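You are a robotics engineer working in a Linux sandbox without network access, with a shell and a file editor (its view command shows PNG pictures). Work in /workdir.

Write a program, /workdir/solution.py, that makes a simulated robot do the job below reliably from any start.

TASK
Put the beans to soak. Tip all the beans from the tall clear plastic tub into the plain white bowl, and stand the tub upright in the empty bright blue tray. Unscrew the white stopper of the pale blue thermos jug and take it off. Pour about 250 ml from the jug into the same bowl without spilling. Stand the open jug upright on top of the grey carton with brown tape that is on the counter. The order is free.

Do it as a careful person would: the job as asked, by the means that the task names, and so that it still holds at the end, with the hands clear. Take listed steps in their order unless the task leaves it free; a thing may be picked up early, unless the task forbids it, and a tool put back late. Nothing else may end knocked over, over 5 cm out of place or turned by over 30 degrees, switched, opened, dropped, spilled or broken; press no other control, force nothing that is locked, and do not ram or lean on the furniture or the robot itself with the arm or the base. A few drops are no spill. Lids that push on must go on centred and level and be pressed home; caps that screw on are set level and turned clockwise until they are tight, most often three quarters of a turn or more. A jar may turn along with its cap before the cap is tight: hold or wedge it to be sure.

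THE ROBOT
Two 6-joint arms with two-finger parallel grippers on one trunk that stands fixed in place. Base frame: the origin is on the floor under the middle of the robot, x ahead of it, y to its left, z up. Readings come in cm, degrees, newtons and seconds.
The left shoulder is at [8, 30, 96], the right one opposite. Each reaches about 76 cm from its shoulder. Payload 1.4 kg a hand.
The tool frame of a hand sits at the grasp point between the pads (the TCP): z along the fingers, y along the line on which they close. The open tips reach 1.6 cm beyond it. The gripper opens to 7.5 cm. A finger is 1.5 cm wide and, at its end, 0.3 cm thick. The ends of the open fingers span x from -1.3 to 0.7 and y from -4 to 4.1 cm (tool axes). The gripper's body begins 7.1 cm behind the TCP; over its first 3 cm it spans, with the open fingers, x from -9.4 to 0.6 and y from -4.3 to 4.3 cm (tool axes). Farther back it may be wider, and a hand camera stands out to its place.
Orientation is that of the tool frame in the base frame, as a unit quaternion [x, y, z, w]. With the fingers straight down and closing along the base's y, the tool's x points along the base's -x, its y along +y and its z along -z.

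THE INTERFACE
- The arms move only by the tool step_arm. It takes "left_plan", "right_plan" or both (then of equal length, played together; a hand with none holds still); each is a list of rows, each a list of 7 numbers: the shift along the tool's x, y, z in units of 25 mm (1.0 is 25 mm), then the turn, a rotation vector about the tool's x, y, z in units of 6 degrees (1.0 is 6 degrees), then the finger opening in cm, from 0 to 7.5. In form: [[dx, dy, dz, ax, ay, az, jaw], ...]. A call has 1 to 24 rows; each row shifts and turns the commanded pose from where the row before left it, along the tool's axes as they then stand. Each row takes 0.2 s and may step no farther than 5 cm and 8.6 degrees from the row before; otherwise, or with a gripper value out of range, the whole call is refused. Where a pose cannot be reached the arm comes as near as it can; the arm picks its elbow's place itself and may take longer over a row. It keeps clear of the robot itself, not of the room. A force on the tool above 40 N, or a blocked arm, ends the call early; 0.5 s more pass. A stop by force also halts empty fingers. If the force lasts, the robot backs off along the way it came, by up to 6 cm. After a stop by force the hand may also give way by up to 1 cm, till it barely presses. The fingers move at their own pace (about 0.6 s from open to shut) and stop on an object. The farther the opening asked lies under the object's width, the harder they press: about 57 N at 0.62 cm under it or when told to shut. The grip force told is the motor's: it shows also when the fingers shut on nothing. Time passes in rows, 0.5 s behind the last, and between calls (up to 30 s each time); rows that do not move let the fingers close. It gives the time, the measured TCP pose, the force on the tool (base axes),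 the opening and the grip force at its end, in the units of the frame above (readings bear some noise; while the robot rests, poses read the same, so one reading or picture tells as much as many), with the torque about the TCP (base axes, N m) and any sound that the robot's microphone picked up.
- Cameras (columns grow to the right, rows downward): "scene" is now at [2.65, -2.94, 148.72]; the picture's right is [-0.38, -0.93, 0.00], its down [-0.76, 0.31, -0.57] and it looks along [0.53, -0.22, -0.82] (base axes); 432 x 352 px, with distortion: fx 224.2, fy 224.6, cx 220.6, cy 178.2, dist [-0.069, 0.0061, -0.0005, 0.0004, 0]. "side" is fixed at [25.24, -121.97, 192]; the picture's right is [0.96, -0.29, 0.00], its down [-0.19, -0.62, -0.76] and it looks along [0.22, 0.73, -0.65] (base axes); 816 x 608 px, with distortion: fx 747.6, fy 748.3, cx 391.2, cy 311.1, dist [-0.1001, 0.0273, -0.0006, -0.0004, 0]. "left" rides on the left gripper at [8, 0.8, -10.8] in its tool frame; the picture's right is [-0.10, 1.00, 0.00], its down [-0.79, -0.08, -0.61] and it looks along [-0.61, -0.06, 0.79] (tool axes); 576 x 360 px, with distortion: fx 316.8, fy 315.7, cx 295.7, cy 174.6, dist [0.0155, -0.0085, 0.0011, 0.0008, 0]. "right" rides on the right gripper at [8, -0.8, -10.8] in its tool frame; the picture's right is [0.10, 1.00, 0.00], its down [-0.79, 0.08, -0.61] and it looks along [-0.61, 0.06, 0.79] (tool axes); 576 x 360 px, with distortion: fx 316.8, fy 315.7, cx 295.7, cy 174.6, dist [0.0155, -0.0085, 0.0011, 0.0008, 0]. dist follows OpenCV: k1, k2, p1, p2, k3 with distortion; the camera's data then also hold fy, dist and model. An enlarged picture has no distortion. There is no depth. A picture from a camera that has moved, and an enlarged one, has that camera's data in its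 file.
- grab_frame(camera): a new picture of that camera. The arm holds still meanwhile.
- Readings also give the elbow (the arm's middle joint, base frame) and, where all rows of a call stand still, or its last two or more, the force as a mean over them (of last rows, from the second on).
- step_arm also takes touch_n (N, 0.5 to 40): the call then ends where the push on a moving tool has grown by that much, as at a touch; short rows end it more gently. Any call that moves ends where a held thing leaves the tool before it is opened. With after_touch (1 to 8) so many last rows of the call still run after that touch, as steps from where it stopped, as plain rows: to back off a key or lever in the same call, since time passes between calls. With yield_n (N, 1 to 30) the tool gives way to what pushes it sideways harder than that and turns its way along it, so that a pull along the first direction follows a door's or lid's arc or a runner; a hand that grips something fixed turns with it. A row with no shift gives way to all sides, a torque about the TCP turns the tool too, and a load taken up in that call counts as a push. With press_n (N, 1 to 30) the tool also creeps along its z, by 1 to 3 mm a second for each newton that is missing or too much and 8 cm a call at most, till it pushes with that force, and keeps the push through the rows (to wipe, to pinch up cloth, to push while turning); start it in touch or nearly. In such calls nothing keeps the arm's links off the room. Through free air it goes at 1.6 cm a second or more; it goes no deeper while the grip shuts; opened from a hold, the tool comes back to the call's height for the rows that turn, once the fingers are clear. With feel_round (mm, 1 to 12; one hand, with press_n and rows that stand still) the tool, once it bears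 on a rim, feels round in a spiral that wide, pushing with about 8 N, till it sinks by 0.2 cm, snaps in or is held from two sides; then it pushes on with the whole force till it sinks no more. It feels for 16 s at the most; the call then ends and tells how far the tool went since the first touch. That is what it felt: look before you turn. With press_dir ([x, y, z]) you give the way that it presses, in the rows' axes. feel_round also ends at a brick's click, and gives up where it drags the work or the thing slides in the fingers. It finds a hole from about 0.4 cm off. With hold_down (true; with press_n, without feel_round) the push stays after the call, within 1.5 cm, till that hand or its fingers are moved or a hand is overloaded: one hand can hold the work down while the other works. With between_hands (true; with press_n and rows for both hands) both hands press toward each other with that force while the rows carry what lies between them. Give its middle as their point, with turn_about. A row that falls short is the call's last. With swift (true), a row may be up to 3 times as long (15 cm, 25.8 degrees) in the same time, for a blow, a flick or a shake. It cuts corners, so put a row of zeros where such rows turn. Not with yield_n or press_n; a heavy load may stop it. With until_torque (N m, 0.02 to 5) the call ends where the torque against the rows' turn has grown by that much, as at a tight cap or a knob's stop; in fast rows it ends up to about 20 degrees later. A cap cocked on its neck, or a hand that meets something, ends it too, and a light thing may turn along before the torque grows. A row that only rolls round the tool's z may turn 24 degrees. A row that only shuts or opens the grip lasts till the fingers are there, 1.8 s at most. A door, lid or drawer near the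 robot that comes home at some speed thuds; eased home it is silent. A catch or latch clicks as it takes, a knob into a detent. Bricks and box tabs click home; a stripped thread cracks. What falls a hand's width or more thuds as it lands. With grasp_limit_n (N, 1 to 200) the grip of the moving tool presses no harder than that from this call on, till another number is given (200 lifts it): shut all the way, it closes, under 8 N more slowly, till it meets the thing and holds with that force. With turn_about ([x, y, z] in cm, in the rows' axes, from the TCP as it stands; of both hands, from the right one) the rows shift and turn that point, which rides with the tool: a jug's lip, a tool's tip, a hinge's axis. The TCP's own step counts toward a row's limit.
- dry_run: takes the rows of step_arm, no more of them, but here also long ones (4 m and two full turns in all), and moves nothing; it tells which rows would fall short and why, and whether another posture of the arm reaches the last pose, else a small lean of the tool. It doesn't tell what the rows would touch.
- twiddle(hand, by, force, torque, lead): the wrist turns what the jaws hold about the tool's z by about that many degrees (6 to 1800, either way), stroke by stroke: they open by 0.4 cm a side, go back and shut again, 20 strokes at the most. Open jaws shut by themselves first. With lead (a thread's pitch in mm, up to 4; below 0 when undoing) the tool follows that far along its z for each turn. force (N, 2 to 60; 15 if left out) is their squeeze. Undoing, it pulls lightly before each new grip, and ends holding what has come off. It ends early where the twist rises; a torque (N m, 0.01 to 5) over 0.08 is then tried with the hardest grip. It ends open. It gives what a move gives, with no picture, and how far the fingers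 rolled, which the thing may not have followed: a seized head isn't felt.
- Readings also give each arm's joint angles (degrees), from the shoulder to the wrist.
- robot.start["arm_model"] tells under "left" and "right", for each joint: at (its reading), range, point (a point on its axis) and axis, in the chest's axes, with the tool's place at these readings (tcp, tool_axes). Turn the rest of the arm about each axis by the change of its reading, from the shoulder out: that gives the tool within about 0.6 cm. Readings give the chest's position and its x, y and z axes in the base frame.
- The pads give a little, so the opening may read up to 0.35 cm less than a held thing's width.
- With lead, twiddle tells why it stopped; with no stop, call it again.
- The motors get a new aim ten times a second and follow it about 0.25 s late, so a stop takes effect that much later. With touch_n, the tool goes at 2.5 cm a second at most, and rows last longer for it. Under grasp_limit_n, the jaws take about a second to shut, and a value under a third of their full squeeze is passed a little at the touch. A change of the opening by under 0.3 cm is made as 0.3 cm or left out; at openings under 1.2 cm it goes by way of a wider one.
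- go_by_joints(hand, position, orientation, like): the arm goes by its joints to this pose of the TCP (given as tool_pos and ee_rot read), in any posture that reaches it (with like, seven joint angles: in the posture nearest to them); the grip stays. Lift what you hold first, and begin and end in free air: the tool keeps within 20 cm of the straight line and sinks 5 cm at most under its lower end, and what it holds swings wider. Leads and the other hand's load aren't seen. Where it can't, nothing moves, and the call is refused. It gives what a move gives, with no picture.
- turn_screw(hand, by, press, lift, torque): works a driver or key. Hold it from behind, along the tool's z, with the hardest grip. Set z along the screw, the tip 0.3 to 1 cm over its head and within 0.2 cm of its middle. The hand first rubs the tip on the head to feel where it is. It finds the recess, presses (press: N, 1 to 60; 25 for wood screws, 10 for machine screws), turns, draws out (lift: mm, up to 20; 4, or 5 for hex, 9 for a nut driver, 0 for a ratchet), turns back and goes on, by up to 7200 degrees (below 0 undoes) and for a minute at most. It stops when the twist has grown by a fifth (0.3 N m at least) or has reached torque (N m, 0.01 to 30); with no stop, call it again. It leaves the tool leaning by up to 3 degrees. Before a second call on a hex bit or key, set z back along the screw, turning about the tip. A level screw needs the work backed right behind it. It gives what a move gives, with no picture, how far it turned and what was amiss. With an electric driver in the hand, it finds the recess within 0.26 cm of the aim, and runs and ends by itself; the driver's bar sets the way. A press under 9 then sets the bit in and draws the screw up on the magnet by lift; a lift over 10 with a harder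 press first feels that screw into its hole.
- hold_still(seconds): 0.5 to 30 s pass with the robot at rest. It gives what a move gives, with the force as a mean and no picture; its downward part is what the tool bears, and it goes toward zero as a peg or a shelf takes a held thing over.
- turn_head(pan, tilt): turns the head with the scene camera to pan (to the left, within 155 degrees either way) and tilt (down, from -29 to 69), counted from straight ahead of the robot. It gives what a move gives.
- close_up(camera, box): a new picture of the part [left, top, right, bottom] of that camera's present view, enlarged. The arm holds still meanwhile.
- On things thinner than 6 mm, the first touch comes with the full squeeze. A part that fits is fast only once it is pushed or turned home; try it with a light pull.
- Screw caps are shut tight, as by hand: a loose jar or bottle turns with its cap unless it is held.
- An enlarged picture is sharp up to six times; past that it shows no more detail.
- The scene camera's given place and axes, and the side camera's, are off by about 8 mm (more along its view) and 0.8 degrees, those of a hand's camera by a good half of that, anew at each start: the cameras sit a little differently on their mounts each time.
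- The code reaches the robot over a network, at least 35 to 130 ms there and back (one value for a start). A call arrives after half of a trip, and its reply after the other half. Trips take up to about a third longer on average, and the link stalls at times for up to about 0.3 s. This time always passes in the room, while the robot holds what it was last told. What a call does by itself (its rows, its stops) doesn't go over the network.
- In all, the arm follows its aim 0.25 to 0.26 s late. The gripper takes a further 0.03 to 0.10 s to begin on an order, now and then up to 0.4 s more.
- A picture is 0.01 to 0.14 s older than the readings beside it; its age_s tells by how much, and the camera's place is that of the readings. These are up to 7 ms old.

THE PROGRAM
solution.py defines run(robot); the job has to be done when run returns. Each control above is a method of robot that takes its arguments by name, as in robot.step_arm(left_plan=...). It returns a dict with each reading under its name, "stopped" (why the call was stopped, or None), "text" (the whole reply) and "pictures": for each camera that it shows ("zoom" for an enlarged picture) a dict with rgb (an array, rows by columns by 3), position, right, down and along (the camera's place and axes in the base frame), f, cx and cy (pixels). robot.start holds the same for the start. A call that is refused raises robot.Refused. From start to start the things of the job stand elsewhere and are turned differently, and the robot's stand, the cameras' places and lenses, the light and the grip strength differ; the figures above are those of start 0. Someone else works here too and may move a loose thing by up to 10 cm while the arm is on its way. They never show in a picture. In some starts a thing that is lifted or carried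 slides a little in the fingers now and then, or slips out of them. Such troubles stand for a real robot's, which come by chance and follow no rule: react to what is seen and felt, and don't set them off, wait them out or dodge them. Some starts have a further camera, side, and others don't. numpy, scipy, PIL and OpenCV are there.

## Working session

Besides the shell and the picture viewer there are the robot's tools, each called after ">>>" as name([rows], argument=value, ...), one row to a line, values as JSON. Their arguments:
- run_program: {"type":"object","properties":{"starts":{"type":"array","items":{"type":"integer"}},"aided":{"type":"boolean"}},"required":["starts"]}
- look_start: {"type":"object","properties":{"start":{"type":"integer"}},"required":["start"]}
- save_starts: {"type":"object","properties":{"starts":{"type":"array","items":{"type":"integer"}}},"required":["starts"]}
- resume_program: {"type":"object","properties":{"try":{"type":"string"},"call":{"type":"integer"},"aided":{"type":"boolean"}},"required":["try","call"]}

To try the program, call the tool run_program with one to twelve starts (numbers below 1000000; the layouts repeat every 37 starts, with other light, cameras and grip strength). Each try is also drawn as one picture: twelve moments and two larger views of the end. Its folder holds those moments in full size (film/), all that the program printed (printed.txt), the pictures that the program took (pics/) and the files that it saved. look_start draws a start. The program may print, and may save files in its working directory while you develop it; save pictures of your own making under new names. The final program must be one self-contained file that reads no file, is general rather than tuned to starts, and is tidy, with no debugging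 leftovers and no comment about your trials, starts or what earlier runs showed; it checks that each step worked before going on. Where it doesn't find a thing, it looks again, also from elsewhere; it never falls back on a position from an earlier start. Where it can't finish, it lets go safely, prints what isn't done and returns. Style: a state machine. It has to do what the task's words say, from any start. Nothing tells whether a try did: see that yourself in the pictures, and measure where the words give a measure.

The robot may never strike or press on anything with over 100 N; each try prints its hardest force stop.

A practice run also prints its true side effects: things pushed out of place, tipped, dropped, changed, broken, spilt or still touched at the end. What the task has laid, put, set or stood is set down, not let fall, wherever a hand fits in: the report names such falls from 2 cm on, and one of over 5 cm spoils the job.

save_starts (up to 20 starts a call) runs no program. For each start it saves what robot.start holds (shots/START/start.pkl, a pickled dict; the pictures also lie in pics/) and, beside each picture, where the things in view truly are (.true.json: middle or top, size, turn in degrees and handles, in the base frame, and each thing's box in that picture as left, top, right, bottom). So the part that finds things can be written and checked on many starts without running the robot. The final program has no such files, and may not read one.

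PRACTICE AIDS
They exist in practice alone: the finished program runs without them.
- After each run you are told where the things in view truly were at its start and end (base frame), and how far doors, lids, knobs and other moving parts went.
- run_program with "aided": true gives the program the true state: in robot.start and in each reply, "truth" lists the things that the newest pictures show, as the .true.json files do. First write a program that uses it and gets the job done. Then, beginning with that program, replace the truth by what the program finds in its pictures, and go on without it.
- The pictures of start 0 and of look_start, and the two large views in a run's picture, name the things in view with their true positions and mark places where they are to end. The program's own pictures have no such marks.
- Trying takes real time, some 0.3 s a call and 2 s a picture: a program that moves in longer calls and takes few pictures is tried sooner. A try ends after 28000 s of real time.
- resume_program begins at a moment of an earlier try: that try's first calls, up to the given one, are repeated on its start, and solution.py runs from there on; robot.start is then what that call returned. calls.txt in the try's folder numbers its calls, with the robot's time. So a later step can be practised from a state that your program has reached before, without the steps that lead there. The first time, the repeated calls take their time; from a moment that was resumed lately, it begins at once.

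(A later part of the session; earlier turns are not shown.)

```bash
cd /workdir; ls; wc -l src/*; cat build.sh; cat src/10_head.py src/20_geometry.py src/30_room.py
```

```text
__pycache__
build.sh
dd.py
dev.py
fake.py
layouts.py
lg.py
mont.py
old
pics
runs
shots
solution.py
src
start0
summ.py
t_cues.py
t_fing.py
t_gauge.py
t_knob.py
t_neck.py
t_plan.py
t_shape.py
t_track.py
t_tub.py
t_tub2.py
t_unfold.py
t_water.py
t_wide.py
t_yaw.py
vis.py
   39 src/10_head.py
  129 src/20_geometry.py
   94 src/30_room.py
  136 src/40_linkage.py
  213 src/50_plans.py
  161 src/60_arm.py
  129 src/70_view.py
  158 src/72_models.py
  196 src/74_eyes.py
  434 src/80_job.py
    9 src/95_truth.py
  115 src/96_aided.py
    6 src/97_exp.py
   94 src/kin.py
 1913 total
#!/bin/bash
cd /workdir; cat $(for n in "$@"; do ls src/${n}_*.py; done) > solution.py; python -m py_compile solution.py && wc -l solution.py
"""Put the beans to soak.

One hand turns the thermos jug by its stopper, if need be, and then holds it by its handle while the
other unscrews the stopper and sets it down. The jug is tilted until the head camera sees 250 ml in
the bowl, and is stood on the carton. Then the beans are tipped in and the tub is stood in the tray.

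Lengths are in cm, angles in degrees, forces in newtons. Poses are 4 x 4 matrices in the base frame;
most functions take stacks of them, so that many ways to move are weighed at once.
"""
import math
from collections import Counter
from dataclasses import dataclass, replace

import cv2
import numpy as np
from scipy.spatial.transform import Rotation

COUNTER = 85.0
COUNTER_EDGE = 28.0

# Round things as (radius, height) profiles over their foot.
JUG_PROFILE = [(6.5, 0.0), (6.5, 17.0), (3.2, 21.7), (3.2, 24.2)]
JUG_LIP = (4.0, 0.0, 24.2)
HANDLE_REACH, HANDLE_RADIUS, HANDLE_LOW, HANDLE_HIGH = 11.65, 0.85, 6.5, 16.2
KNOB_RADIUS, KNOB_TOP = 1.8, 26.6
STOPPER_RADIUS, STOPPER_HEIGHT = 2.45, 4.6
TUB_PROFILE = [(3.1, 0.0), (3.8, 11.0)]
BOWL_RADIUS, BOWL_HEIGHT = 9.5, 8.5
BOWL_INSIDE = [(3.1, 1.0), (4.3, 2.25), (6.25, 4.6), (7.6, 6.35), (9.15, 8.5)]
CARTON_SIZE, TAPE_WIDTH = (26.0, 16.0, 9.0), 4.8
TRAY_SIZE, TRAY_FLOOR = (24.3, 31.4, 7.5), (17.9, 25.0, 0.3)

WANTED_ML = 250.0


class Setback(Exception):
    """A step did not work out; the state machine decides what to try next."""


# ---------------------------------------------------------------- geometry

X, Y, Z = np.eye(3)


def vector(x, y, z):
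    return np.stack(np.broadcast_arrays(x, y, z), -1).astype(float)


def heading(deg):
    return vector(np.cos(np.radians(deg)), np.sin(np.radians(deg)), 0.0)


def bearing(v):
    return np.degrees(np.arctan2(v[..., 1], v[..., 0]))


def wrap(deg):
    return (deg + 180.0) % 360.0 - 180.0


def length(v):
    return np.linalg.norm(v, axis=-1)


def dot(a, b):
    return np.sum(a * b, axis=-1)


def scaled(factor, v):
    return np.asarray(factor, float)[..., None] * v


def grid(*axes):
    """Every combination of the values, as one flat array for each axis."""
    return [a.ravel() for a in np.meshgrid(*axes, indexing="ij")]


def shift(v):
    v = np.asarray(v, float)
    pose = np.tile(np.eye(4), v.shape[:-1] + (1, 1))
    pose[..., :3, 3] = v
    return pose


def twist(v):
    v = np.asarray(v, float)
    pose = np.tile(np.eye(4), v.shape[:-1] + (1, 1))
    turns = Rotation.from_rotvec(v.reshape(-1, 3), degrees=True).as_matrix()
    pose[..., :3, :3] = turns.reshape(v.shape[:-1] + (3, 3))
    return pose


def spin(axis, deg):
    return twist(scaled(deg, axis))


def aim(point, yaw, pitch):
    """A tool pose with the fingers along yaw, pitch degrees downward, and the camera underneath."""
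    return shift(point) @ spin(Z, yaw) @ spin(Y, 90.0 + np.asarray(pitch))


def origin(pose):
    return pose[..., :3, 3]


def rotvec(pose):
    turns = Rotation.from_matrix(pose[..., :3, :3].reshape(-1, 3, 3))
    return turns.as_rotvec(degrees=True).reshape(pose.shape[:-2] + (3,))


def inverse(pose):
    return np.linalg.inv(pose)


def carried(pose, points):
    """The points (n x 3) of a body that stands at each of the poses."""
    return points @ np.swapaxes(pose[..., :3, :3], -1, -2) + origin(pose)[..., None, :]


def placed(pose, point):
    return pose[..., :3, :3] @ point + origin(pose)


def yaw_of(tool):
    return bearing(tool[..., :3, 1]) - 90.0


def tilt_of(pose):
    return np.degrees(np.arccos(np.clip(pose[..., 2, 2], -1.0, 1.0)))


def backed(tool, back, up=0.0):
    """The tool pose drawn back level, and raised."""
    return shift(scaled(up, Z) - scaled(back, heading(yaw_of(tool)))) @ tool


def blend(a, b, t):
    """Poses on the straight way from a to b, at the fractions t."""
    a, b = a[..., None, :, :], b[..., None, :, :]
    poses = a @ twist(scaled(t, rotvec(inverse(a) @ b)))
    poses[..., :3, 3] = origin(a) + scaled(t, origin(b) - origin(a))
    return poses


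def fractions(n):
    return np.arange(1, n + 1) / n


def steps_between(a, b, cm, deg):
    return max(1, math.ceil(max(length(origin(b) - origin(a)) / cm, length(rotvec(inverse(a) @ b)) / deg)))


def ring(radius, height, n=12):
    return radius * heading(np.arange(n) * 360.0 / n) + height * Z


def radius_at(profile, height):
    radii, heights = np.transpose(profile)
    return np.interp(height, heights, radii)


def skin(profile, spacing=3.0):
    """Points all over a round thing."""
    top = profile[-1][1]
    heights = np.linspace(0.0, top, math.ceil(top / spacing) + 1)
    return np.vstack([ring(radius_at(profile, h), h, 8) for h in heights])


# ---------------------------------------------------------------- the things and the room they take

@dataclass
class Thing:
    """Where a thing's foot stands. The jug's yaw is the way its spout points, opposite the handle."""
    at: np.ndarray
    yaw: float = 0.0

    @property
    def pose(self):
        return shift(self.at) @ spin(Z, self.yaw)


def solid(middle, low, high, radius=0.0, half=(0.0, 0.0), yaw=0.0):
    """An upright box with rounded edges; with a radius alone, a cylinder."""
    return [middle[0], middle[1], low, high, radius, half[0], half[1], math.radians(yaw)]


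def within(thing, size, point, inset=0.0):
    """Whether the point lies over a box of that size."""
    return bool((abs(placed(inverse(thing.pose), point)[:2]) < np.divide(size[:2], 2) - inset).all())


def solids_of(name, thing):
    at, foot, ahead = thing.at, thing.at[2], heading(thing.yaw)
    if name == "jug":
        return [solid(at, foot, foot + 19.0, 6.5), solid(at, foot, foot + 24.2, 4.5),
                solid(at, foot, foot + KNOB_TOP, STOPPER_RADIUS),
                solid(at - 9.0 * ahead, foot + 5.6, foot + 17.1, HANDLE_RADIUS, (2.65, 0.0), thing.yaw)]
    if name == "carton":
        return [solid(at, foot, foot + CARTON_SIZE[2], half=np.divide(CARTON_SIZE[:2], 2), yaw=thing.yaw)]
    if name == "tray":
        walls = []
        for side in range(4):
            outer, inner, span = TRAY_SIZE[side % 2] / 2, TRAY_FLOOR[side % 2] / 2, TRAY_SIZE[1 - side % 2] / 2
            yaw = thing.yaw + 90.0 * side
            walls.append(solid(at + (0.75 * outer + 0.25 * inner) * heading(yaw), foot, foot + TRAY_SIZE[2],
                               half=((outer - inner) / 4, span), yaw=yaw))
        return walls
    radius, height = {"bowl": (BOWL_RADIUS, BOWL_HEIGHT), "tub": TUB_PROFILE[-1],
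                      "stopper": (STOPPER_RADIUS, STOPPER_HEIGHT)}[name]
    return [solid(at, foot, foot + height, radius)]


def gap(points, solids):
    """How far each point is from the nearest of the solids; below zero inside one."""
    x, y, z = np.moveaxis(np.asarray(points, np.float32), -1, 0)
    nearest = np.full(x.shape, 99.0, np.float32)
    for mx, my, low, high, radius, hx, hy, yaw in np.asarray(solids, np.float32).reshape(-1, 8):
        u = abs((x - mx) * np.cos(yaw) + (y - my) * np.sin(yaw)) - hx
        v = abs((y - my) * np.cos(yaw) - (x - mx) * np.sin(yaw)) - hy
        side = np.sqrt(np.maximum(u, 0) ** 2 + np.maximum(v, 0) ** 2) + np.minimum(np.maximum(u, v), 0) - radius
        over = np.maximum(low - z, z - high)
        away = np.sqrt(np.maximum(side, 0) ** 2 + np.maximum(over, 0) ** 2) + np.minimum(np.maximum(side, over), 0)
        nearest = np.minimum(nearest, away)
    return nearest


FURNITURE = [solid((70.0, 0.0), 0.0, COUNTER, half=(45.0, 150.0))]
TRUNK = [solid((3.0, 0.0), 0.0, 86.5, half=(12.5, 42.5)), solid((-5.0, 0.0), 0.0, 160.0, 3.0)]
ARM_BASES = [solid((6.0, y), 0.0, 100.0, 6.0) for y in (-30.0, 30.0)]

JUG_POINTS = np.vstack([skin(JUG_PROFILE), [JUG_LIP],
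                        vector(*grid([-HANDLE_REACH - HANDLE_RADIUS, -9.0], [0.0], [5.6, 11.0, 17.1]))])
TUB_POINTS = skin(TUB_PROFILE)
STOPPER_POINTS = skin([(STOPPER_RADIUS, 0.0), (STOPPER_RADIUS, STOPPER_HEIGHT)])


def hand_points(jaw):
    """Points on the fingers, the gripper's body and the camera, in the tool frame."""
    half = jaw / 2
    outline = [(0.7, half + 0.3, 1.6), (-0.7, half + 0.3, 1.6), (0.7, half + 0.9, -1.5), (-3.3, half + 0.9, -1.5),
               (0.7, half + 1.5, -4.3), (-5.8, half + 1.5, -4.3), (0.7, 4.3, -7.1), (-4.4, 4.3, -7.1),
               (-9.4, 4.3, -7.1), (0.7, 4.3, -10.1), (-4.4, 4.3, -10.1), (-9.4, 4.3, -10.1), (0.7, 1.4, -7.1),
               (9.7, 2.9, -9.5), (11.1, 2.9, -11.3), (7.8, 2.9, -13.9), (5.0, 2.0, -12.5)]
    return np.vstack([outline, np.multiply(outline, (1.0, -1.0, 1.0))])


@dataclass
class Load:
    """What a hand holds: the thing's pose in the tool frame, its points, its weight and where that acts."""
    name: str
    pose: np.ndarray
    points: np.ndarray
    weight: float = 0.0
    centre: tuple = (0.0, 0.0, 0.0)

    def tool_at(self, pose):
        return pose @ inverse(self.pose)


NO_LOAD = Load("", np.eye(4), np.zeros((0, 3)))
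```

```bash
cd /workdir; cat src/40_linkage.py src/50_plans.py
```

```text
# ---------------------------------------------------------------- the arm's build, and planning with it

UPPER_ARM, FOREARM, FOREARM_BEND, WRIST, HAND, CRANK = 26.4, 25.22, 13.76, 7.42, 16.6, 4.45
JOINT_LOW = np.array([-148.0, -88.0, FOREARM_BEND + 6.0, -88.0, 2.0, -118.0])
JOINT_HIGH = np.array([173.0, 118.0, 175.0, 88.0, 178.0, 118.0])
STIFFNESS = np.array([80.0, 80.0, 80.0, 12.0, 12.0, 12.0])     # N m per radian
LINK_RADIUS = 3.5


def shortfall(value, wanted):
    return np.maximum(1.0 - value / wanted, 0.0) ** 2


class Linkage:
    """Kinematics of one arm, and the cost of moving it through given poses."""

    def __init__(self, hand):
        self.hand = hand
        self.side = 1.0 if hand == "left" else -1.0
        self.root = np.array([6.0, 30.0 * self.side, 96.0])

    def solve(self, tool):
        """Joint angles for tool poses; out of reach, the elbow comes out a little beyond its limit."""
        x, z = tool[..., :3, 0], tool[..., :3, 2]
        hub = origin(tool) - HAND * z - CRANK * x - self.root
        yaw = bearing(hub)
        out, across = heading(yaw), heading(yaw + 90.0)
        pitch = (np.arctan2(dot(z, out), z[..., 2]) + np.pi / 2) % (2 * np.pi) - np.pi / 2
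        far, high = dot(hub, out) - 2.0 - WRIST * np.sin(pitch), hub[..., 2] - WRIST * np.cos(pitch)
        fold = np.clip((far ** 2 + high ** 2 - UPPER_ARM ** 2 - FOREARM ** 2) / (2 * UPPER_ARM * FOREARM), -1, 0.9946)
        bend = np.arccos(fold)
        lean = np.arctan2(far, high) - np.arctan2(FOREARM * np.sin(bend), UPPER_ARM + FOREARM * fold)
        level = np.cross(across, scaled(np.sin(pitch), out) + scaled(np.cos(pitch), Z))
        roll = np.degrees(np.arctan2(dot(np.cross(level, x), z), dot(level, x)))
        swing = np.degrees(np.arcsin(np.clip(dot(z, across), -1, 1)))
        shoulder, elbow = np.degrees(lean), np.degrees(bend) + FOREARM_BEND
        return np.stack([-self.side * yaw, shoulder, elbow, wrap(np.degrees(pitch) - shoulder - elbow),
                         90.0 + self.side * swing, -self.side * roll], -1)

    def place(self, q):
        """The tool's pose at these joint angles, with a point on each joint's axis and the axis itself."""
        q = np.moveaxis(q, -1, 0)
        plane = spin(Z, -self.side * q[0])
        out, across = plane[..., :3, 0], plane[..., :3, 1]

        def along(deg):
            return scaled(np.sin(np.radians(deg)), out) + scaled(np.cos(np.radians(deg)), Z)

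        shoulder = self.root + 2.0 * out
        elbow = shoulder + UPPER_ARM * along(q[1])
        wrist = elbow + FOREARM * along(q[1] + q[2] - FOREARM_BEND)
        hub = wrist + WRIST * along(q[1] + q[2] + q[3])
        link = shift(hub) @ plane @ spin(Y, q[1] + q[2] + q[3])
        tool = link @ spin(X, -self.side * (q[4] - 90.0)) @ spin(Z, -self.side * q[5]) @ shift((CRANK, 0.0, HAND))
        points = np.stack(np.broadcast_arrays(self.root, shoulder, elbow, wrist, hub, hub), -2)
        axes = np.stack(np.broadcast_arrays(-self.side * Z, across, across, across, -self.side * link[..., :3, 0],
                                            -self.side * tool[..., :3, 2]), -2)
        return tool, points, axes

    def sag(self, q, load):
        """How far the soft joints give under each newton of the load's weight."""
        tool, points, axes = self.place(q)
        centre = carried(tool @ load.pose, np.array([load.centre]))
        return np.degrees(dot(axes, np.cross((centre - points) / 100.0, Z)) / STIFFNESS)

    def links(self, q):
        """Middles of the balls that enclose the arm from the elbow to the gripper's body."""
        tool, points, axes = self.place(q)
        elbow, wrist, hub = points[..., 2, :], points[..., 3, :], points[..., 4, :]
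        motor = hub + 6.0 * self.side * axes[..., 4, :]
        forearm = [elbow + t * (wrist - elbow) for t in np.linspace(0.0, 1.0, 5)]
        return np.stack(forearm + [hub, motor, hub + 4.0 * tool[..., :3, 2]], -2)

    def as_solids(self, tool, jaw):
        balls = [(p, LINK_RADIUS) for p in self.links(self.solve(tool))]
        balls += [(p, 1.0) for p in carried(tool, hand_points(jaw))]
        return [solid(p, p[2] - r, p[2] + r, r) for p, r in balls]

    def clearance(self, tools, solids, jaw, load=NO_LOAD):
        """The least gap of arm, hand and load from the solids, at each pose."""
        points = np.vstack([hand_points(jaw), carried(load.pose, load.points)])
        hand = gap(carried(tools, points), solids + TRUNK + ARM_BASES).min(-1)
        return np.minimum(hand, gap(self.links(self.solve(tools)), solids + TRUNK).min(-1) - LINK_RADIUS)

    def strain(self, tools, load=NO_LOAD):
        """A cost for each pose: zero in comfort, 1 at a joint's limit, infinite beyond."""
        q = self.solve(tools)
        sag = self.sag(q, load) * load.weight if load.weight else np.zeros(6)
        slack = np.minimum(np.minimum(q, q + sag) - JOINT_LOW, JOINT_HIGH - np.maximum(q, q + sag)).min(-1)
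        spare_reach = (UPPER_ARM + FOREARM) * (1.0 - np.cos(np.radians(q[..., 2] - FOREARM_BEND) / 2))
        return np.where(slack > 0, np.maximum(shortfall(slack, 18.0), shortfall(spare_reach, 3.0)), np.inf)

    def cost(self, paths, solids, jaw, load=NO_LOAD, margin=3.0, least=0.5):
        """A cost for each path (a row of tool poses): its worst strain and its narrowest gap."""
        cost = self.strain(paths, load).max(-1)
        fit = np.isfinite(cost)
        if fit.any():
            room = self.clearance(paths[fit], solids, jaw, load).min(-1)
            cost[fit] += np.where(room > least, 2.0 * shortfall(room, margin), np.inf)
        return cost

    def sweep(self, a, b, n):
        """Poses from a to b that swing round the arm's root."""
        turns = [bearing(origin(pose) - self.root) for pose in (a, b)]
        flat = [spin(Z, -turn) @ shift(-self.root) @ pose for turn, pose in zip(turns, (a, b))]
        t = fractions(n)
        return shift(self.root) @ spin(Z, scaled(turns[0], 1 - t) + scaled(turns[1], t)) @ blend(*flat, t)

    def route(self, a, b, solids, jaw, load=NO_LOAD):
        """A clear way from a to b: up and in as far as needed, across, and out and down."""
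        def stations(pose):
            rise, draw = grid([0.0, 3.0, 7.0, 12.0, 18.0, 26.0], [0.0, 8.0, 18.0])
            return shift(scaled(rise, Z) - scaled(draw, heading(bearing(origin(pose) - self.root)))) @ pose

        def toll(legs, least):
            strain = self.strain(legs, load).max(-1)
            room = self.clearance(legs, solids, jaw, load)
            way = length(np.diff(origin(legs), axis=-2)).sum(-1)
            return strain + way / 40.0 + np.where(room.min(-1) > least, 6.0 * shortfall(room, 5.0).mean(-1), np.inf)

        least = np.minimum(self.clearance(np.stack([a, b]), solids, jaw, load) - 0.4, 1.5)
        first, last = stations(a), stations(b)
        leave, arrive = toll(self.sweep(a, first, 5), least[0]), toll(self.sweep(b, last, 5), least[1])
        i, j = grid(np.flatnonzero(np.isfinite(leave)), np.flatnonzero(np.isfinite(arrive)))
        costs = leave[i] + arrive[j] + toll(self.sweep(first[i], last[j], 14), least.min()) if len(i) else []
        best = cheapest(costs, f"no clear way for the {self.hand} arm")
        stops = [a, first[i[best]], last[j[best]], b]
        return np.concatenate([self.sweep(p, q, steps_between(p, q, 2.0, 4.0)) for p, q in zip(stops, stops[1:])])


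def cheapest(costs, complaint):
    if not np.isfinite(costs).any():
        raise Setback(complaint)
    return int(np.argmin(costs))


# ---------------------------------------------------------------- plans for the single steps

KNOB_GRIP, HANDLE_GRIP = KNOB_TOP - 0.8, 10.3          # heights of the TCP over the jug's foot
HANDLE_JAW, WIDE_JAW = 5.0, 7.5
STAND_OFF = 9.0
HEAVY = 4.0
JUG_WEIGHT, JUG_CENTRE = 13.0, (0.0, 0.0, 8.0)
TUB_WEIGHT, TUB_LIP = 1.5, (TUB_PROFILE[-1][0], 0.0, TUB_PROFILE[-1][1])
JUG_TILTS = np.arange(60.0, 111.0, 5.0)
TUB_TILTS = np.arange(35.0, 136.0, 10.0)


def reaching(grasp, rise=1.0):
    """The poses by which a hand comes to a grasp, the grasp last."""
    return backed(grasp[..., None, :, :], STAND_OFF * np.array([1.0, 0.5, 0.0]), rise * np.array([1.0, 0.0, 0.0]))


def knob_grasp(foot, yaw, pitch):
    return aim(foot + KNOB_GRIP * Z, yaw, pitch) @ shift(0.3 * Z)


def handle_grasp(holder, jug):
    """The fingers take the upright bar of the handle from the side, with the jug towards the other arm."""
    return jug @ aim((-HANDLE_REACH, 0.0, HANDLE_GRIP), 90.0 * holder.side, 12.0) @ shift(1.5 * Z)


def jug_load(jug, tool, weight=JUG_WEIGHT):
    return Load("jug", inverse(tool) @ jug, JUG_POINTS, weight, JUG_CENTRE)


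def longest_run(fit):
    """Length and end of the longest run of True along the last axis."""
    runs = np.zeros(fit.shape, int)
    for k in range(fit.shape[-1]):
        runs[..., k] = (runs[..., k - 1] + 1) * fit[..., k]
    return runs.max(-1), runs.argmax(-1)


def hold_cost(holder, turner, at, yaw, solids):
    """How ill the jug stands there for one hand to hold and lift it, and for the other to unscrew it."""
    jug = shift(at) @ spin(Z, yaw)
    grasp = handle_grasp(holder, jug)
    cost = holder.cost(reaching(grasp), solids, HANDLE_JAW, margin=3.0, least=1.0)
    lifted = shift(scaled([1.0, 12.0], Z)) @ grasp[:, None]
    cost += holder.strain(lifted, jug_load(jug[0], grasp[0])).max(-1)
    turns = bearing(at - turner.root)[:, None] + np.arange(-60.0, 61.0, 5.0)
    fit = turner.strain(knob_grasp(at[:, None], turns, 10.0)) < 0.5
    fit &= wrap(holder.side * (turns - yaw[:, None]) - 120.0) > 0
    stroke = 5.0 * (longest_run(fit)[0] - 1)
    return cost + np.where(stroke >= 50.0, 6.0 * shortfall(stroke, 90.0), np.inf)


def plan_jug_move(holder, turner, jug, solids, bare):
    """A way to carry the jug by its knob towards a good stand: the grasp and the jug's poses."""
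    x, y, swing = grid(np.arange(COUNTER_EDGE + 9.0, 60.0, 2.5), jug.at[1] + np.arange(-35.0, 36.0, 2.5),
                       np.arange(-110.0, -59.0, 12.5))
    at = vector(x, y, COUNTER)
    yaw = bearing(at - holder.root) + holder.side * swing
    room = gap(carried(shift(at) @ spin(Z, yaw), JUG_POINTS), solids).min(-1)
    keep = (room > 2.5) & bare(at, 7.5)
    at, yaw = at[keep], yaw[keep]
    cost = hold_cost(holder, turner, at, yaw, solids) + shortfall(room[keep], 6.0) + length(at - jug.at) / 60.0
    turn = wrap(yaw - jug.yaw)
    at, turn, cost = np.vstack([at, at]), np.append(turn, turn - 360.0 * np.sign(turn)), np.tile(cost, 2)
    moves = np.maximum(np.ceil(abs(turn) / 110.0), 1.0)
    cost += 0.6 * moves + abs(turn) / 400.0
    t = np.linspace(0.0, 1.0, 11)
    hung = replace(NO_LOAD, weight=JUG_WEIGHT)
    yaws, pitches = grid(bearing(jug.at - holder.root) + np.arange(-90.0, 91.0, 7.5), [20.0, 30.0])
    grasps = knob_grasp(jug.at, yaws, pitches)
    taking = holder.cost(reaching(grasps), solids + solids_of("jug", jug)[3:], WIDE_JAW)
    taking += 0.1 * holder.strain(backed(grasps, STAND_OFF, 4.0))
    for k in np.argsort(cost)[:min(400, np.isfinite(cost).sum())]:
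        for lead in (1.0, 2.0):
            feet = jug.at + scaled(np.minimum(lead * t, 1.0), at[k] - jug.at)
            path = shift(feet) @ spin(Z, jug.yaw + turn[k] / moves[k] * t ** lead)
            rest = shift(feet[-1]) @ spin(Z, jug.yaw + turn[k] * np.linspace(1.0 / moves[k], 1.0, 11))
            room = gap(carried(np.concatenate([path, rest]), JUG_POINTS), solids).min(-1)
            if room.min() < min(2.5, room[0] - 0.3):
                continue
            tools = shift(2.0 * Z) @ path @ (inverse(jug.pose) @ grasps)[:, None]
            costs = taking + holder.cost(tools, solids, WIDE_JAW, hung) + holder.strain(backed(tools[:, -1], 5.0, 2.0))
            if costs.min() < 1.5:
                return grasps[np.argmin(costs)], path
    raise Setback("found no way to turn the jug's handle towards a hand")


def plan_strokes(turner, foot, solids):
    """The pitch and the first and last yaw of the strokes on the knob."""
    pitches = np.array([20.0, 15.0, 10.0])
    yaws = bearing(foot - turner.root) + np.arange(-70.0, 71.0, 4.0)
    tools = knob_grasp(foot, yaws, pitches[:, None])
    paths = np.stack([tools, backed(tools, 3.0, 1.5), backed(tools, 0.0, 3.0)], -3)
    count, end = longest_run(turner.cost(paths, solids, WIDE_JAW, margin=4.0) < 0.5)
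    best = int(np.argmax(np.minimum(count, 21)))
    if count[best] < 9:
        raise Setback("there is no room to turn the stopper")
    spare = max(count[best] - 23, 0) // 2
    return pitches[best], yaws[end[best] - count[best] + 1 + spare], yaws[end[best] - spare]


def plan_stopper_place(turner, load, solids, bare):
    """The tool pose that stands the stopper on a bare part of the counter, away from the work."""
    x, y, swing = grid(np.arange(COUNTER_EDGE + 7.0, 48.0, 4.0), turner.root[1] + np.arange(-40.0, 41.0, 4.0),
                       [-30.0, 0.0, 30.0])
    at = vector(x, y, COUNTER)
    room = gap(at + Z, solids)
    keep = (room > 6.0) & bare(at, 5.0)
    at, room = at[keep], room[keep]
    tools = aim(at, bearing(at - turner.root) + swing[keep], 33.0)
    lowest = carried(tools @ load.pose, load.points)[..., 2].min(-1)
    tools = shift(scaled(COUNTER - lowest, Z)) @ tools
    paths = backed(tools[:, None], np.array([0.0, 0.0, 4.0]), np.array([0.0, 8.0, 4.0]))
    costs = turner.cost(paths, solids, WIDE_JAW, load, margin=5.0) + 2.0 * shortfall(room, 22.0)
    return tools[cheapest(costs + abs(at[:, 1] - turner.root[1]) / 200.0, "found no place for the stopper")]


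def pouring(arm, load, lip, spot, yaw, roll, tilts, solids, jaw, margin):
    """Paths that tilt the held vessel towards each yaw with its lip over the spot, as low as is safe."""
    vessel = (shift(spot[:, None]) @ spin(Z, yaw[:, None]) @ spin(Y, tilts) @ shift(np.negative(lip))
              @ spin(Z, roll[:, None]))
    tools = load.tool_at(vessel)
    hopeful = np.isfinite(arm.strain(tools[:, len(tilts) // 2]))
    for _ in range(5):
        tools[hopeful, :, 2, 3] += np.maximum(margin - arm.clearance(tools[hopeful], solids, jaw, load), 0.0)
    return tools


def pour_options(holder, load, bowl, solids, eye):
    """Tool poses for the jug at each of JUG_TILTS, with costs; the head camera has to see into the bowl."""
    yaws = holder.side * np.arange(-180.0, -19.0, 5.0)
    spots = bowl.at + (BOWL_HEIGHT + 4.0) * Z - 2.5 * heading(yaws)
    tools = pouring(holder, load, JUG_LIP, spots, yaws, 0.0 * yaws, JUG_TILTS, solids + FURNITURE, 2.0, 3.0)
    hidden = shortfall(abs(wrap(yaws + 180.0 - bearing(eye - bowl.at))), 100.0)
    fall = carried(tools @ load.pose, np.array([JUG_LIP]))[:, JUG_TILTS >= 70.0, 0, 2].mean(-1) - spots[:, 2]
    short = np.isinf(holder.strain(tools, load)).sum(-1)
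    return tools, holder.cost(tools[:, JUG_TILTS <= 95.0], solids, 2.0, load) + 6.0 * hidden + fall / 5.0 + short


def carton_options(holder, load, carton, solids):
    """Tool poses that stand the jug on the carton, with costs that favour its middle."""
    u, v, swing = grid(np.arange(-6.0, 6.1, 1.5), [-1.0, 0.0, 1.0], np.arange(-130.0, -29.0, 10.0))
    at = carried(carton.pose, vector(u, v, CARTON_SIZE[2]))
    tools = load.tool_at(shift(at) @ spin(Z, bearing(at - holder.root) + holder.side * swing))
    return tools, (holder.strain(backed(tools[:, None], 0.0, np.array([0.0, 4.0])), load).max(-1)
                   + holder.cost(reaching(tools), solids + FURNITURE, HANDLE_JAW, margin=2.5)
                   + (u / 7.0) ** 2 + (v / 1.5) ** 2)


def tub_grasp(foot, yaw, pitch):
    """The fingers take the tub from the side, as low as the camera under them allows."""
    camera = -carried(aim(np.zeros(3), 0.0, pitch), hand_points(WIDE_JAW))[..., 2].min(-1)
    return aim(foot + scaled(np.maximum(camera + 1.2, 4.5), Z), yaw, pitch)


def tub_load(tub, tool, weight=TUB_WEIGHT):
    return Load("tub", inverse(tool) @ tub, TUB_POINTS, weight, (0.0, 0.0, 3.0))


def tipping_options(arm, load, bowl, solids):
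    """Paths that tip the tub over the bowl, with their costs. The tub's yaw is that of the fingers."""
    swing, roll = grid(np.arange(-130.0, 131.0, 10.0), np.arange(-105.0, 106.0, 15.0))
    yaws = bearing(bowl.at - arm.root) + swing - roll
    spots = bowl.at + (BOWL_HEIGHT + 1.5) * Z - 1.5 * heading(yaws)
    tools = pouring(arm, load, TUB_LIP, spots, yaws, roll, TUB_TILTS, solids + FURNITURE, WIDE_JAW, 2.3)
    fall = carried(tools @ load.pose, load.points)[..., 2].min(-1)[:, TUB_TILTS >= 90.0].mean(-1) - spots[:, 2]
    return tools, arm.cost(tools, solids + FURNITURE, WIDE_JAW, load, margin=1.5) + fall / 4.0 + abs(roll) / 200.0


def showing_options(arm, load, eye, solids):
    """Tool poses at which the head camera looks straight into the tub, with their costs."""
    x, y, z, yaw = grid([32.0, 40.0, 48.0], arm.side * np.array([0.0, 10.0, 20.0]), COUNTER + np.array([18.0, 26.0]),
                        arm.side * np.arange(-90.0, 1.0, 10.0))
    at = vector(x, y, z)
    way = scaled(1.0 / length(eye - at), eye - at)
    tools = load.tool_at(shift(at) @ spin(Z, bearing(way)) @ spin(Y, np.degrees(np.arccos(way[:, 2])))
                         @ spin(Z, yaw - bearing(way)))
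    aside = length(np.cross(arm.links(arm.solve(tools)) - at[:, None], way[:, None])).min(-1)
    return tools, arm.cost(tools[:, None], solids + FURNITURE, WIDE_JAW, load, 6.0) + 6.0 * shortfall(aside, 14.0)


def tray_options(arm, load, tray, solids):
    """Paths from over the rim down to the tray's floor, with their costs. Leaning back adds reach."""
    u, v, swing, lean = grid(np.linspace(-1.0, 1.0, 11), np.linspace(-1.0, 1.0, 15), [-15.0, 0.0, 15.0],
                             [0.0, 4.0, 8.0, 12.0])
    half = np.divide(TRAY_FLOOR[:2], 2) - TUB_PROFILE[0][0]
    at = carried(tray.pose, vector(u * half[0], v * half[1], TRAY_FLOOR[2]))
    wall = np.minimum((1 - abs(u)) * half[0], (1 - abs(v)) * half[1])
    leans = lean[:, None] + np.array([16.0, 6.0, 0.0])
    feet = at[:, None] + scaled(np.array([9.5, 4.0, 0.0]) + leans / 18.0, Z)
    paths = load.tool_at(shift(feet) @ spin(Z, (bearing(at - arm.root) + swing)[:, None]) @ spin(Y, -leans))
    paths[..., 2, 3] += np.maximum(COUNTER + 0.6 - carried(paths, hand_points(WIDE_JAW))[..., 2].min(-1), 0.0)
    costs = arm.cost(paths, solids, WIDE_JAW, margin=2.0, least=0.2)
    return paths, costs + 2.0 * shortfall(wall, 3.5) + (lean / 8.0) ** 2


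def plan_tub_grasp(arms, tub, uses, solids):
    """The arm and the grasp that are best for taking the tub and for all its uses (option functions)."""
    options, totals = [], []
    for arm in arms:
        for pitch in (23.0, 27.0, 32.0):
            grasps = tub_grasp(tub.at, bearing(tub.at - arm.root) + np.arange(-90.0, 91.0, 7.5), pitch)
            paths = np.concatenate([reaching(grasps, 2.0), backed(grasps, 0.0, 6.0)[:, None]], 1)
            costs = arm.cost(paths, solids, WIDE_JAW, margin=4.0, least=1.0)
            load = tub_load(shift(tub.at), tub_grasp(tub.at, 0.0, pitch))
            total = costs.min() + (32.0 - pitch) / 15.0
            for use in uses:
                total += use(arm, load)[1].min() if np.isfinite(total) else 0.0
            options.append((arm, grasps[np.argmin(costs)]))
            totals.append(total)
    return options[cheapest(totals, "found no grasp on the tub")]
```

```bash
cd /workdir; cat src/60_arm.py src/70_view.py
```

```text
# ---------------------------------------------------------------- driving an arm

class Arm(Linkage):
    """Drives one arm, with poses as the head camera sees them.

    The bias is what the arm reads beyond that. Its joints are soft, so the command leads the goal by the
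    load's sag and by a trim. Under the jug that lead is so long that step_arm takes the arm for blocked and
    lets it sink, so heavy loads go by short joint moves.
    """

    def __init__(self, robot, hand):
        super().__init__(hand)
        self.robot = robot
        self.bias = np.zeros(3)
        self.read(robot.start)
        self.command = self.goal = self.pose
        self.trim = np.zeros(6)
        self.jaw = WIDE_JAW
        self.hold = None                # the part that the fingers are round
        self.load = NO_LOAD
        self.source = None              # the pose that the load was taken from
        self.home = aim((15.0, 62.0 * self.side, 112.0), 72.0 * self.side, 30.0)

    def read(self, reply):
        self.pose = shift(reply[f"{self.hand}_tool_pos"] - self.bias)
        self.pose[:3, :3] = Rotation.from_quat(reply[f"{self.hand}_ee_rot"]).as_matrix()
        self.opening = reply[f"{self.hand}_opening"]
        if reply.get("stopped"):
            self.command = self.goal = self.pose
            raise Setback(f"the {self.hand} arm was {reply['stopped']}")

    def feel(self):
        self.read(self.robot.hold_still(seconds=0.5))

    @property
    def gripping(self):
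        return self.hold is not None and self.hold.openings[0] < self.opening < self.hold.openings[1]

    @property
    def held(self):
        """The pose of what the hand holds."""
        return self.pose @ self.load.pose

    @property
    def parked(self):
        return length(origin(self.goal) - origin(self.home)) < 1.0

    def correct(self, offset):
        """Take note that the hand is truly that far from where it was thought to be."""
        self.bias, self.root = self.bias - offset, self.root + offset
        self.pose, self.goal, self.command = shift(offset) @ np.stack([self.pose, self.goal, self.command])

    def lead(self, goals, share):
        """The joint angles to command for the goals, bearing that share of the load's weight."""
        q = self.solve(goals)
        return np.clip(q + self.load.weight * share * self.sag(q, self.load) + self.trim, JOINT_LOW, JOINT_HIGH)

    def hop(self, goal, share=1.0):
        """A short move by the joints. It also sets the command anew, which rows can only shift."""
        q = self.lead(goal, share)
        command = self.place(q)[0]
        try:
            reply = self.robot.go_by_joints(hand=self.hand, position=(origin(command) + self.bias).tolist(),
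                                            orientation=Rotation.from_matrix(command[:3, :3]).as_quat().tolist(),
                                            like=np.insert(q, 2, 0.0).tolist())
        except self.robot.Refused as refusal:
            raise Setback(f"the {self.hand} arm cannot go there: {refusal}") from None
        self.command, self.goal = command, goal
        self.read(reply)

    def play(self, rows, **options):
        for first in range(0, len(rows), 24):
            self.read(self.robot.step_arm(**{f"{self.hand}_plan": rows[first:first + 24]}, **options))

    def follow(self, goals):
        """Go through the goals, one a row or one a hop."""
        if self.load.weight > HEAVY:
            for goal in goals:
                self.hop(goal)
            return
        rows = []
        for target in self.place(self.lead(np.asarray(goals), 1.0))[0]:
            for pose in blend(self.command, target, fractions(steps_between(self.command, target, 4.8, 8.4))):
                step = inverse(self.command) @ pose
                rows.append([float(v) for v in (*origin(step) / 2.5, *rotvec(step) / 6.0, self.jaw)])
                self.command = pose
        self.goal = goals[-1]
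        self.play(rows)

    def glide(self, goal, cm=1.5, deg=4.0):
        self.follow(blend(self.goal, goal, fractions(steps_between(self.goal, goal, cm, deg))))

    def unfold(self):
        """Leave the start for home by a way that rises before it turns, as the things are not known yet."""
        at = origin(self.pose)
        top = aim((at[0], at[1], 119.0), bearing(at - self.root), 35.0)
        raised = shift(max(COUNTER + 8.5 - at[2], 0.1) * Z) @ self.pose
        self.follow(np.concatenate([blend(self.pose, raised, fractions(3)), blend(raised, top, fractions(12)),
                                    self.sweep(top, shift(7.0 * Z) @ self.home, 14), [self.home]]))

    def travel(self, goal, solids):
        path = self.route(self.goal, goal, solids + FURNITURE, self.jaw, self.load)
        self.follow(path if 0.0 < self.load.weight <= HEAVY else path[::-2][::-1])

    def settle(self, within=0.3, tries=3):
        """Trim the command until the tool rests at its goal."""
        for attempt in range(tries):
            miss = inverse(self.pose) @ self.goal
            if length(origin(miss)) < within and length(rotvec(miss)) < 5.0 * within:
                return
            if length(origin(miss)) < 3.0 or attempt:
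                self.trim = np.clip(self.trim + 0.8 * (self.solve(self.goal) - self.solve(self.pose)), -2.5, 2.5)
            self.hop(self.goal)

    def relax(self, times=1):
        """Stop pushing against what the hand holds or touches."""
        self.trim = np.zeros(6)
        for _ in range(times):
            self.hop(self.pose)

    def set_jaw(self, jaw):
        self.jaw = jaw
        self.play([[0.0] * 6 + [jaw]] * 3, grasp_limit_n=self.hold.squeeze)

    def check_grip(self):
        if not self.gripping:
            raise Setback(f"the {self.hand} hand has no good grip")

    def lift(self, load, rise):
        """Take up a load and raise it."""
        self.load, self.source = load, self.pose @ load.pose
        for pose, share in zip(blend(self.goal, shift(rise * Z) @ self.goal, fractions(5)), fractions(5)):
            self.hop(pose, share)

    def weigh(self):
        """Find a heavy load's weight from how far the arm stays under its goal."""
        load = self.load
        give = np.radians(self.sag(self.solve(self.goal), load)) ** 2 @ STIFFNESS * 100.0
        for _ in range(5):
            wanted, reached = placed(np.stack([self.goal, self.pose]) @ load.pose, load.centre)[:, 2]
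            if abs(wanted - reached) < 0.6:
                break
            load.weight = float(np.clip(load.weight + 0.8 * (wanted - reached) / give, 5.0, 15.0))
            self.hop(self.goal)

    def land(self, goal):
        """Lower the load on to what is under the goal, and take the hand's push and pull off it."""
        self.glide(shift(1.5 * Z) @ goal, 2.0)
        self.settle(0.5, 2)
        if self.load.weight > HEAVY:
            for share in 1.0 - fractions(10):
                self.hop(shift(1.5 * share * Z) @ goal, share)
        else:
            for depth in (0.5, 1.3, 2.1, 2.9, 3.7):
                self.glide(shift(-depth * Z) @ goal, 0.4)
                if origin(self.pose)[2] - origin(self.goal)[2] > 1.2:
                    break
        self.load = replace(self.load, weight=0.0)
        self.relax(2)


# ---------------------------------------------------------------- pictures, and fitting outlines to them

class View:
    """A picture with its camera."""

    def __init__(self, picture, mount=np.eye(4)):
        self.rgb = np.asarray(picture["rgb"], np.float32)
        self.pose = shift(picture["position"])
        self.pose[:3, :3] = np.transpose([picture[name] for name in ("right", "down", "along")])
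        self.pose = self.pose @ mount
        self.eye = origin(self.pose)
        self.focal = np.array([picture["f"], picture.get("fy", picture["f"])])
        self.centre = np.array([picture["cx"], picture["cy"]])
        self.bend = picture.get("dist", (0.0, 0.0))[:2]
        self.size = np.array(self.rgb.shape[1::-1])
        self.fields = {}

    def pixels(self, points):
        local = (points - self.eye) @ self.pose[:3, :3]
        flat = local[..., :2] / np.maximum(local[..., 2:], 0.1)
        square = np.minimum(dot(flat, flat), 3.0)
        return self.centre + self.focal * scaled(1.0 + square * (self.bend[0] + square * self.bend[1]), flat)

    def shows(self, points, margin=0.0):
        pixels = self.pixels(points)
        return ((pixels >= margin) & (pixels <= self.size - 1 - margin)).all(-1)

    def read(self, image, pixels):
        """The image's values at the pixels; zero outside it."""
        rows = pixels.reshape(-1, pixels.shape[-2], 2).astype(np.float32)
        values = [cv2.remap(image, rows[k:k + 30000], None, cv2.INTER_LINEAR) for k in range(0, len(rows), 30000)]
        return np.concatenate(values).reshape(pixels.shape[:-1] + image.shape[2:])

    def brightness(self, points):
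        return self.read(self.rgb, self.pixels(points)).mean((-2, -1))

    def edges(self, blur):
        """Thin edges as vectors at twice the angle of their normals, blurred; about 1 long on a clear edge."""
        if not self.fields:
            tone = cv2.GaussianBlur(np.log(self.rgb + 25.0), (0, 0), 1.0)
            down, right = np.gradient(tone, axis=(0, 1))
            field = ((right + 1j * down) ** 2).sum(-1)
            power, normal = abs(field).astype(np.float32), np.exp(0.5j * np.angle(field))
            here = np.dstack(np.meshgrid(*map(np.arange, self.size)))
            step = np.dstack([normal.real, normal.imag])
            crest = power >= np.maximum(self.read(power, here + step), self.read(power, here - step))
            field *= crest / (power + 0.02 ** 2)
            self.fields[0.0] = np.dstack([field.real, field.imag]).astype(np.float32)
        if blur not in self.fields:
            self.fields[blur] = cv2.GaussianBlur(self.fields[0.0], (0, 0), blur) * 2.5 * blur
        return self.fields[blur]

    def eye_of(self, pose):
        """Where the camera is in the frame of a thing at that pose."""
        return carried(inverse(pose), self.eye[None])[0]

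    def match(self, poses, outline, blur):
        """For each pose, the share of the outline that lies on edges of the picture."""
        starts, ends = (self.pixels(carried(poses, outline[:, k])) for k in (0, 1))
        right, down = np.moveaxis(ends - starts, -1, 0)
        field = self.read(self.edges(blur), (starts + ends) / 2)
        agreement = (field[..., 0] * (down ** 2 - right ** 2) - 2.0 * field[..., 1] * right * down)
        return np.clip(agreement / (right ** 2 + down ** 2 + 1e-9), -0.2, 1.0).mean(-1)

    def fit(self, model, pose, spread, pivot=(0.0, 0.0, 0.0)):
        """The pose near the given one at which the model's outline matches best, and that match.

        The spread says how far to search: three shifts, then three turns about the pivot, in the model's axes.
        """
        def posed(steps):
            return pose @ shift(pivot + steps[..., :3]) @ twist(steps[..., 3:]) @ shift(np.negative(pivot))

        spread, dice = np.asarray(spread, float), np.random.default_rng(0)
        reach = self.focal[0] * spread[:3].max() / length(carried(pose, np.array([pivot]))[0] - self.eye)
        trials = dice.uniform(-1.0, 1.0, (4000, 6)) * [1.0, 1.0, 1.0, 0.5, 0.5, 0.5]
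        best = np.zeros((1, 6))
        for blur in np.geomspace(max(reach / 9.0, 1.5), 1.2, 6).round(1).repeat(2):
            outline = model(self.eye_of(posed(best[0] * spread)))
            scores = self.match(posed(trials * spread), outline, blur) - 0.01 * dot(trials, trials)
            best = trials[np.argsort(-scores)[:40]]
            parents = best[dice.integers(40, size=(3, 600))]
            trials = parents[0] + 0.6 * (parents[1] - parents[2]) + dice.normal(size=(600, 6)) * blur / reach / 2.0
            trials = np.vstack([best, np.clip(trials, -1.2, 1.2)])
        pose = posed(best[0] * spread)
        return pose, float(self.match(pose[None], outline, 1.5)[0])


# Outlines are short strokes (n x 2 ends x 3) in a thing's own frame, as seen from an eye in that frame.

def strokes(corners, spacing):
    """Strokes of about that length along a line through the corners."""
    corners = np.asarray(corners, float)
    way = np.append(0.0, np.cumsum(length(np.diff(corners, axis=0))))
    marks = np.linspace(0.0, way[-1], max(round(way[-1] / spacing), 1) + 1)
    points = np.transpose([np.interp(marks, way, axis) for axis in corners.T])
    return np.stack([points[:-1], points[1:]], 1)


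def hoop(radius, height, spacing):
    return strokes(ring(radius, height, 48)[np.arange(-1, 48)], spacing)


def flanks(profile, eye, spacing):
    """Where the sight lines graze a round thing."""
    found = [np.zeros((0, 2, 3))]
    for (r0, h0), (r1, h1) in zip(profile, profile[1:]):
        cosine = (r0 + (r1 - r0) / (h1 - h0) * (eye[2] - h0)) / length(eye[:2])
        for side in (-1.0, 1.0) if abs(cosine) < 1.0 else ():
            out = heading(bearing(eye) + side * math.degrees(math.acos(cosine)))
            found.append(strokes([r0 * out + h0 * Z, r1 * out + h1 * Z], spacing))
    return np.concatenate(found)


def tube(corners, radius, eye, spacing):
    core = strokes(corners, spacing)
    across = np.cross(core[:, 1] - core[:, 0], core[:, 0] - eye)
    across = scaled(radius / length(across), across)[:, None]
    return np.concatenate([core + across, core - across])


def unhidden(outline, profile, eye):
    """The strokes that the round thing with this profile does not hide."""
    middles = outline.mean(1)
    rays = scaled(1.0 / length(eye - middles), eye - middles)
    probes = middles[:, None] + scaled(np.geomspace(0.5, 22.0, 24), rays[:, None])
    radii, heights = np.transpose(profile)
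    return outline[(length(probes[..., :2]) > np.interp(probes[..., 2], heights, radii, 0.0, 0.0) - 0.12).all(-1)]
```

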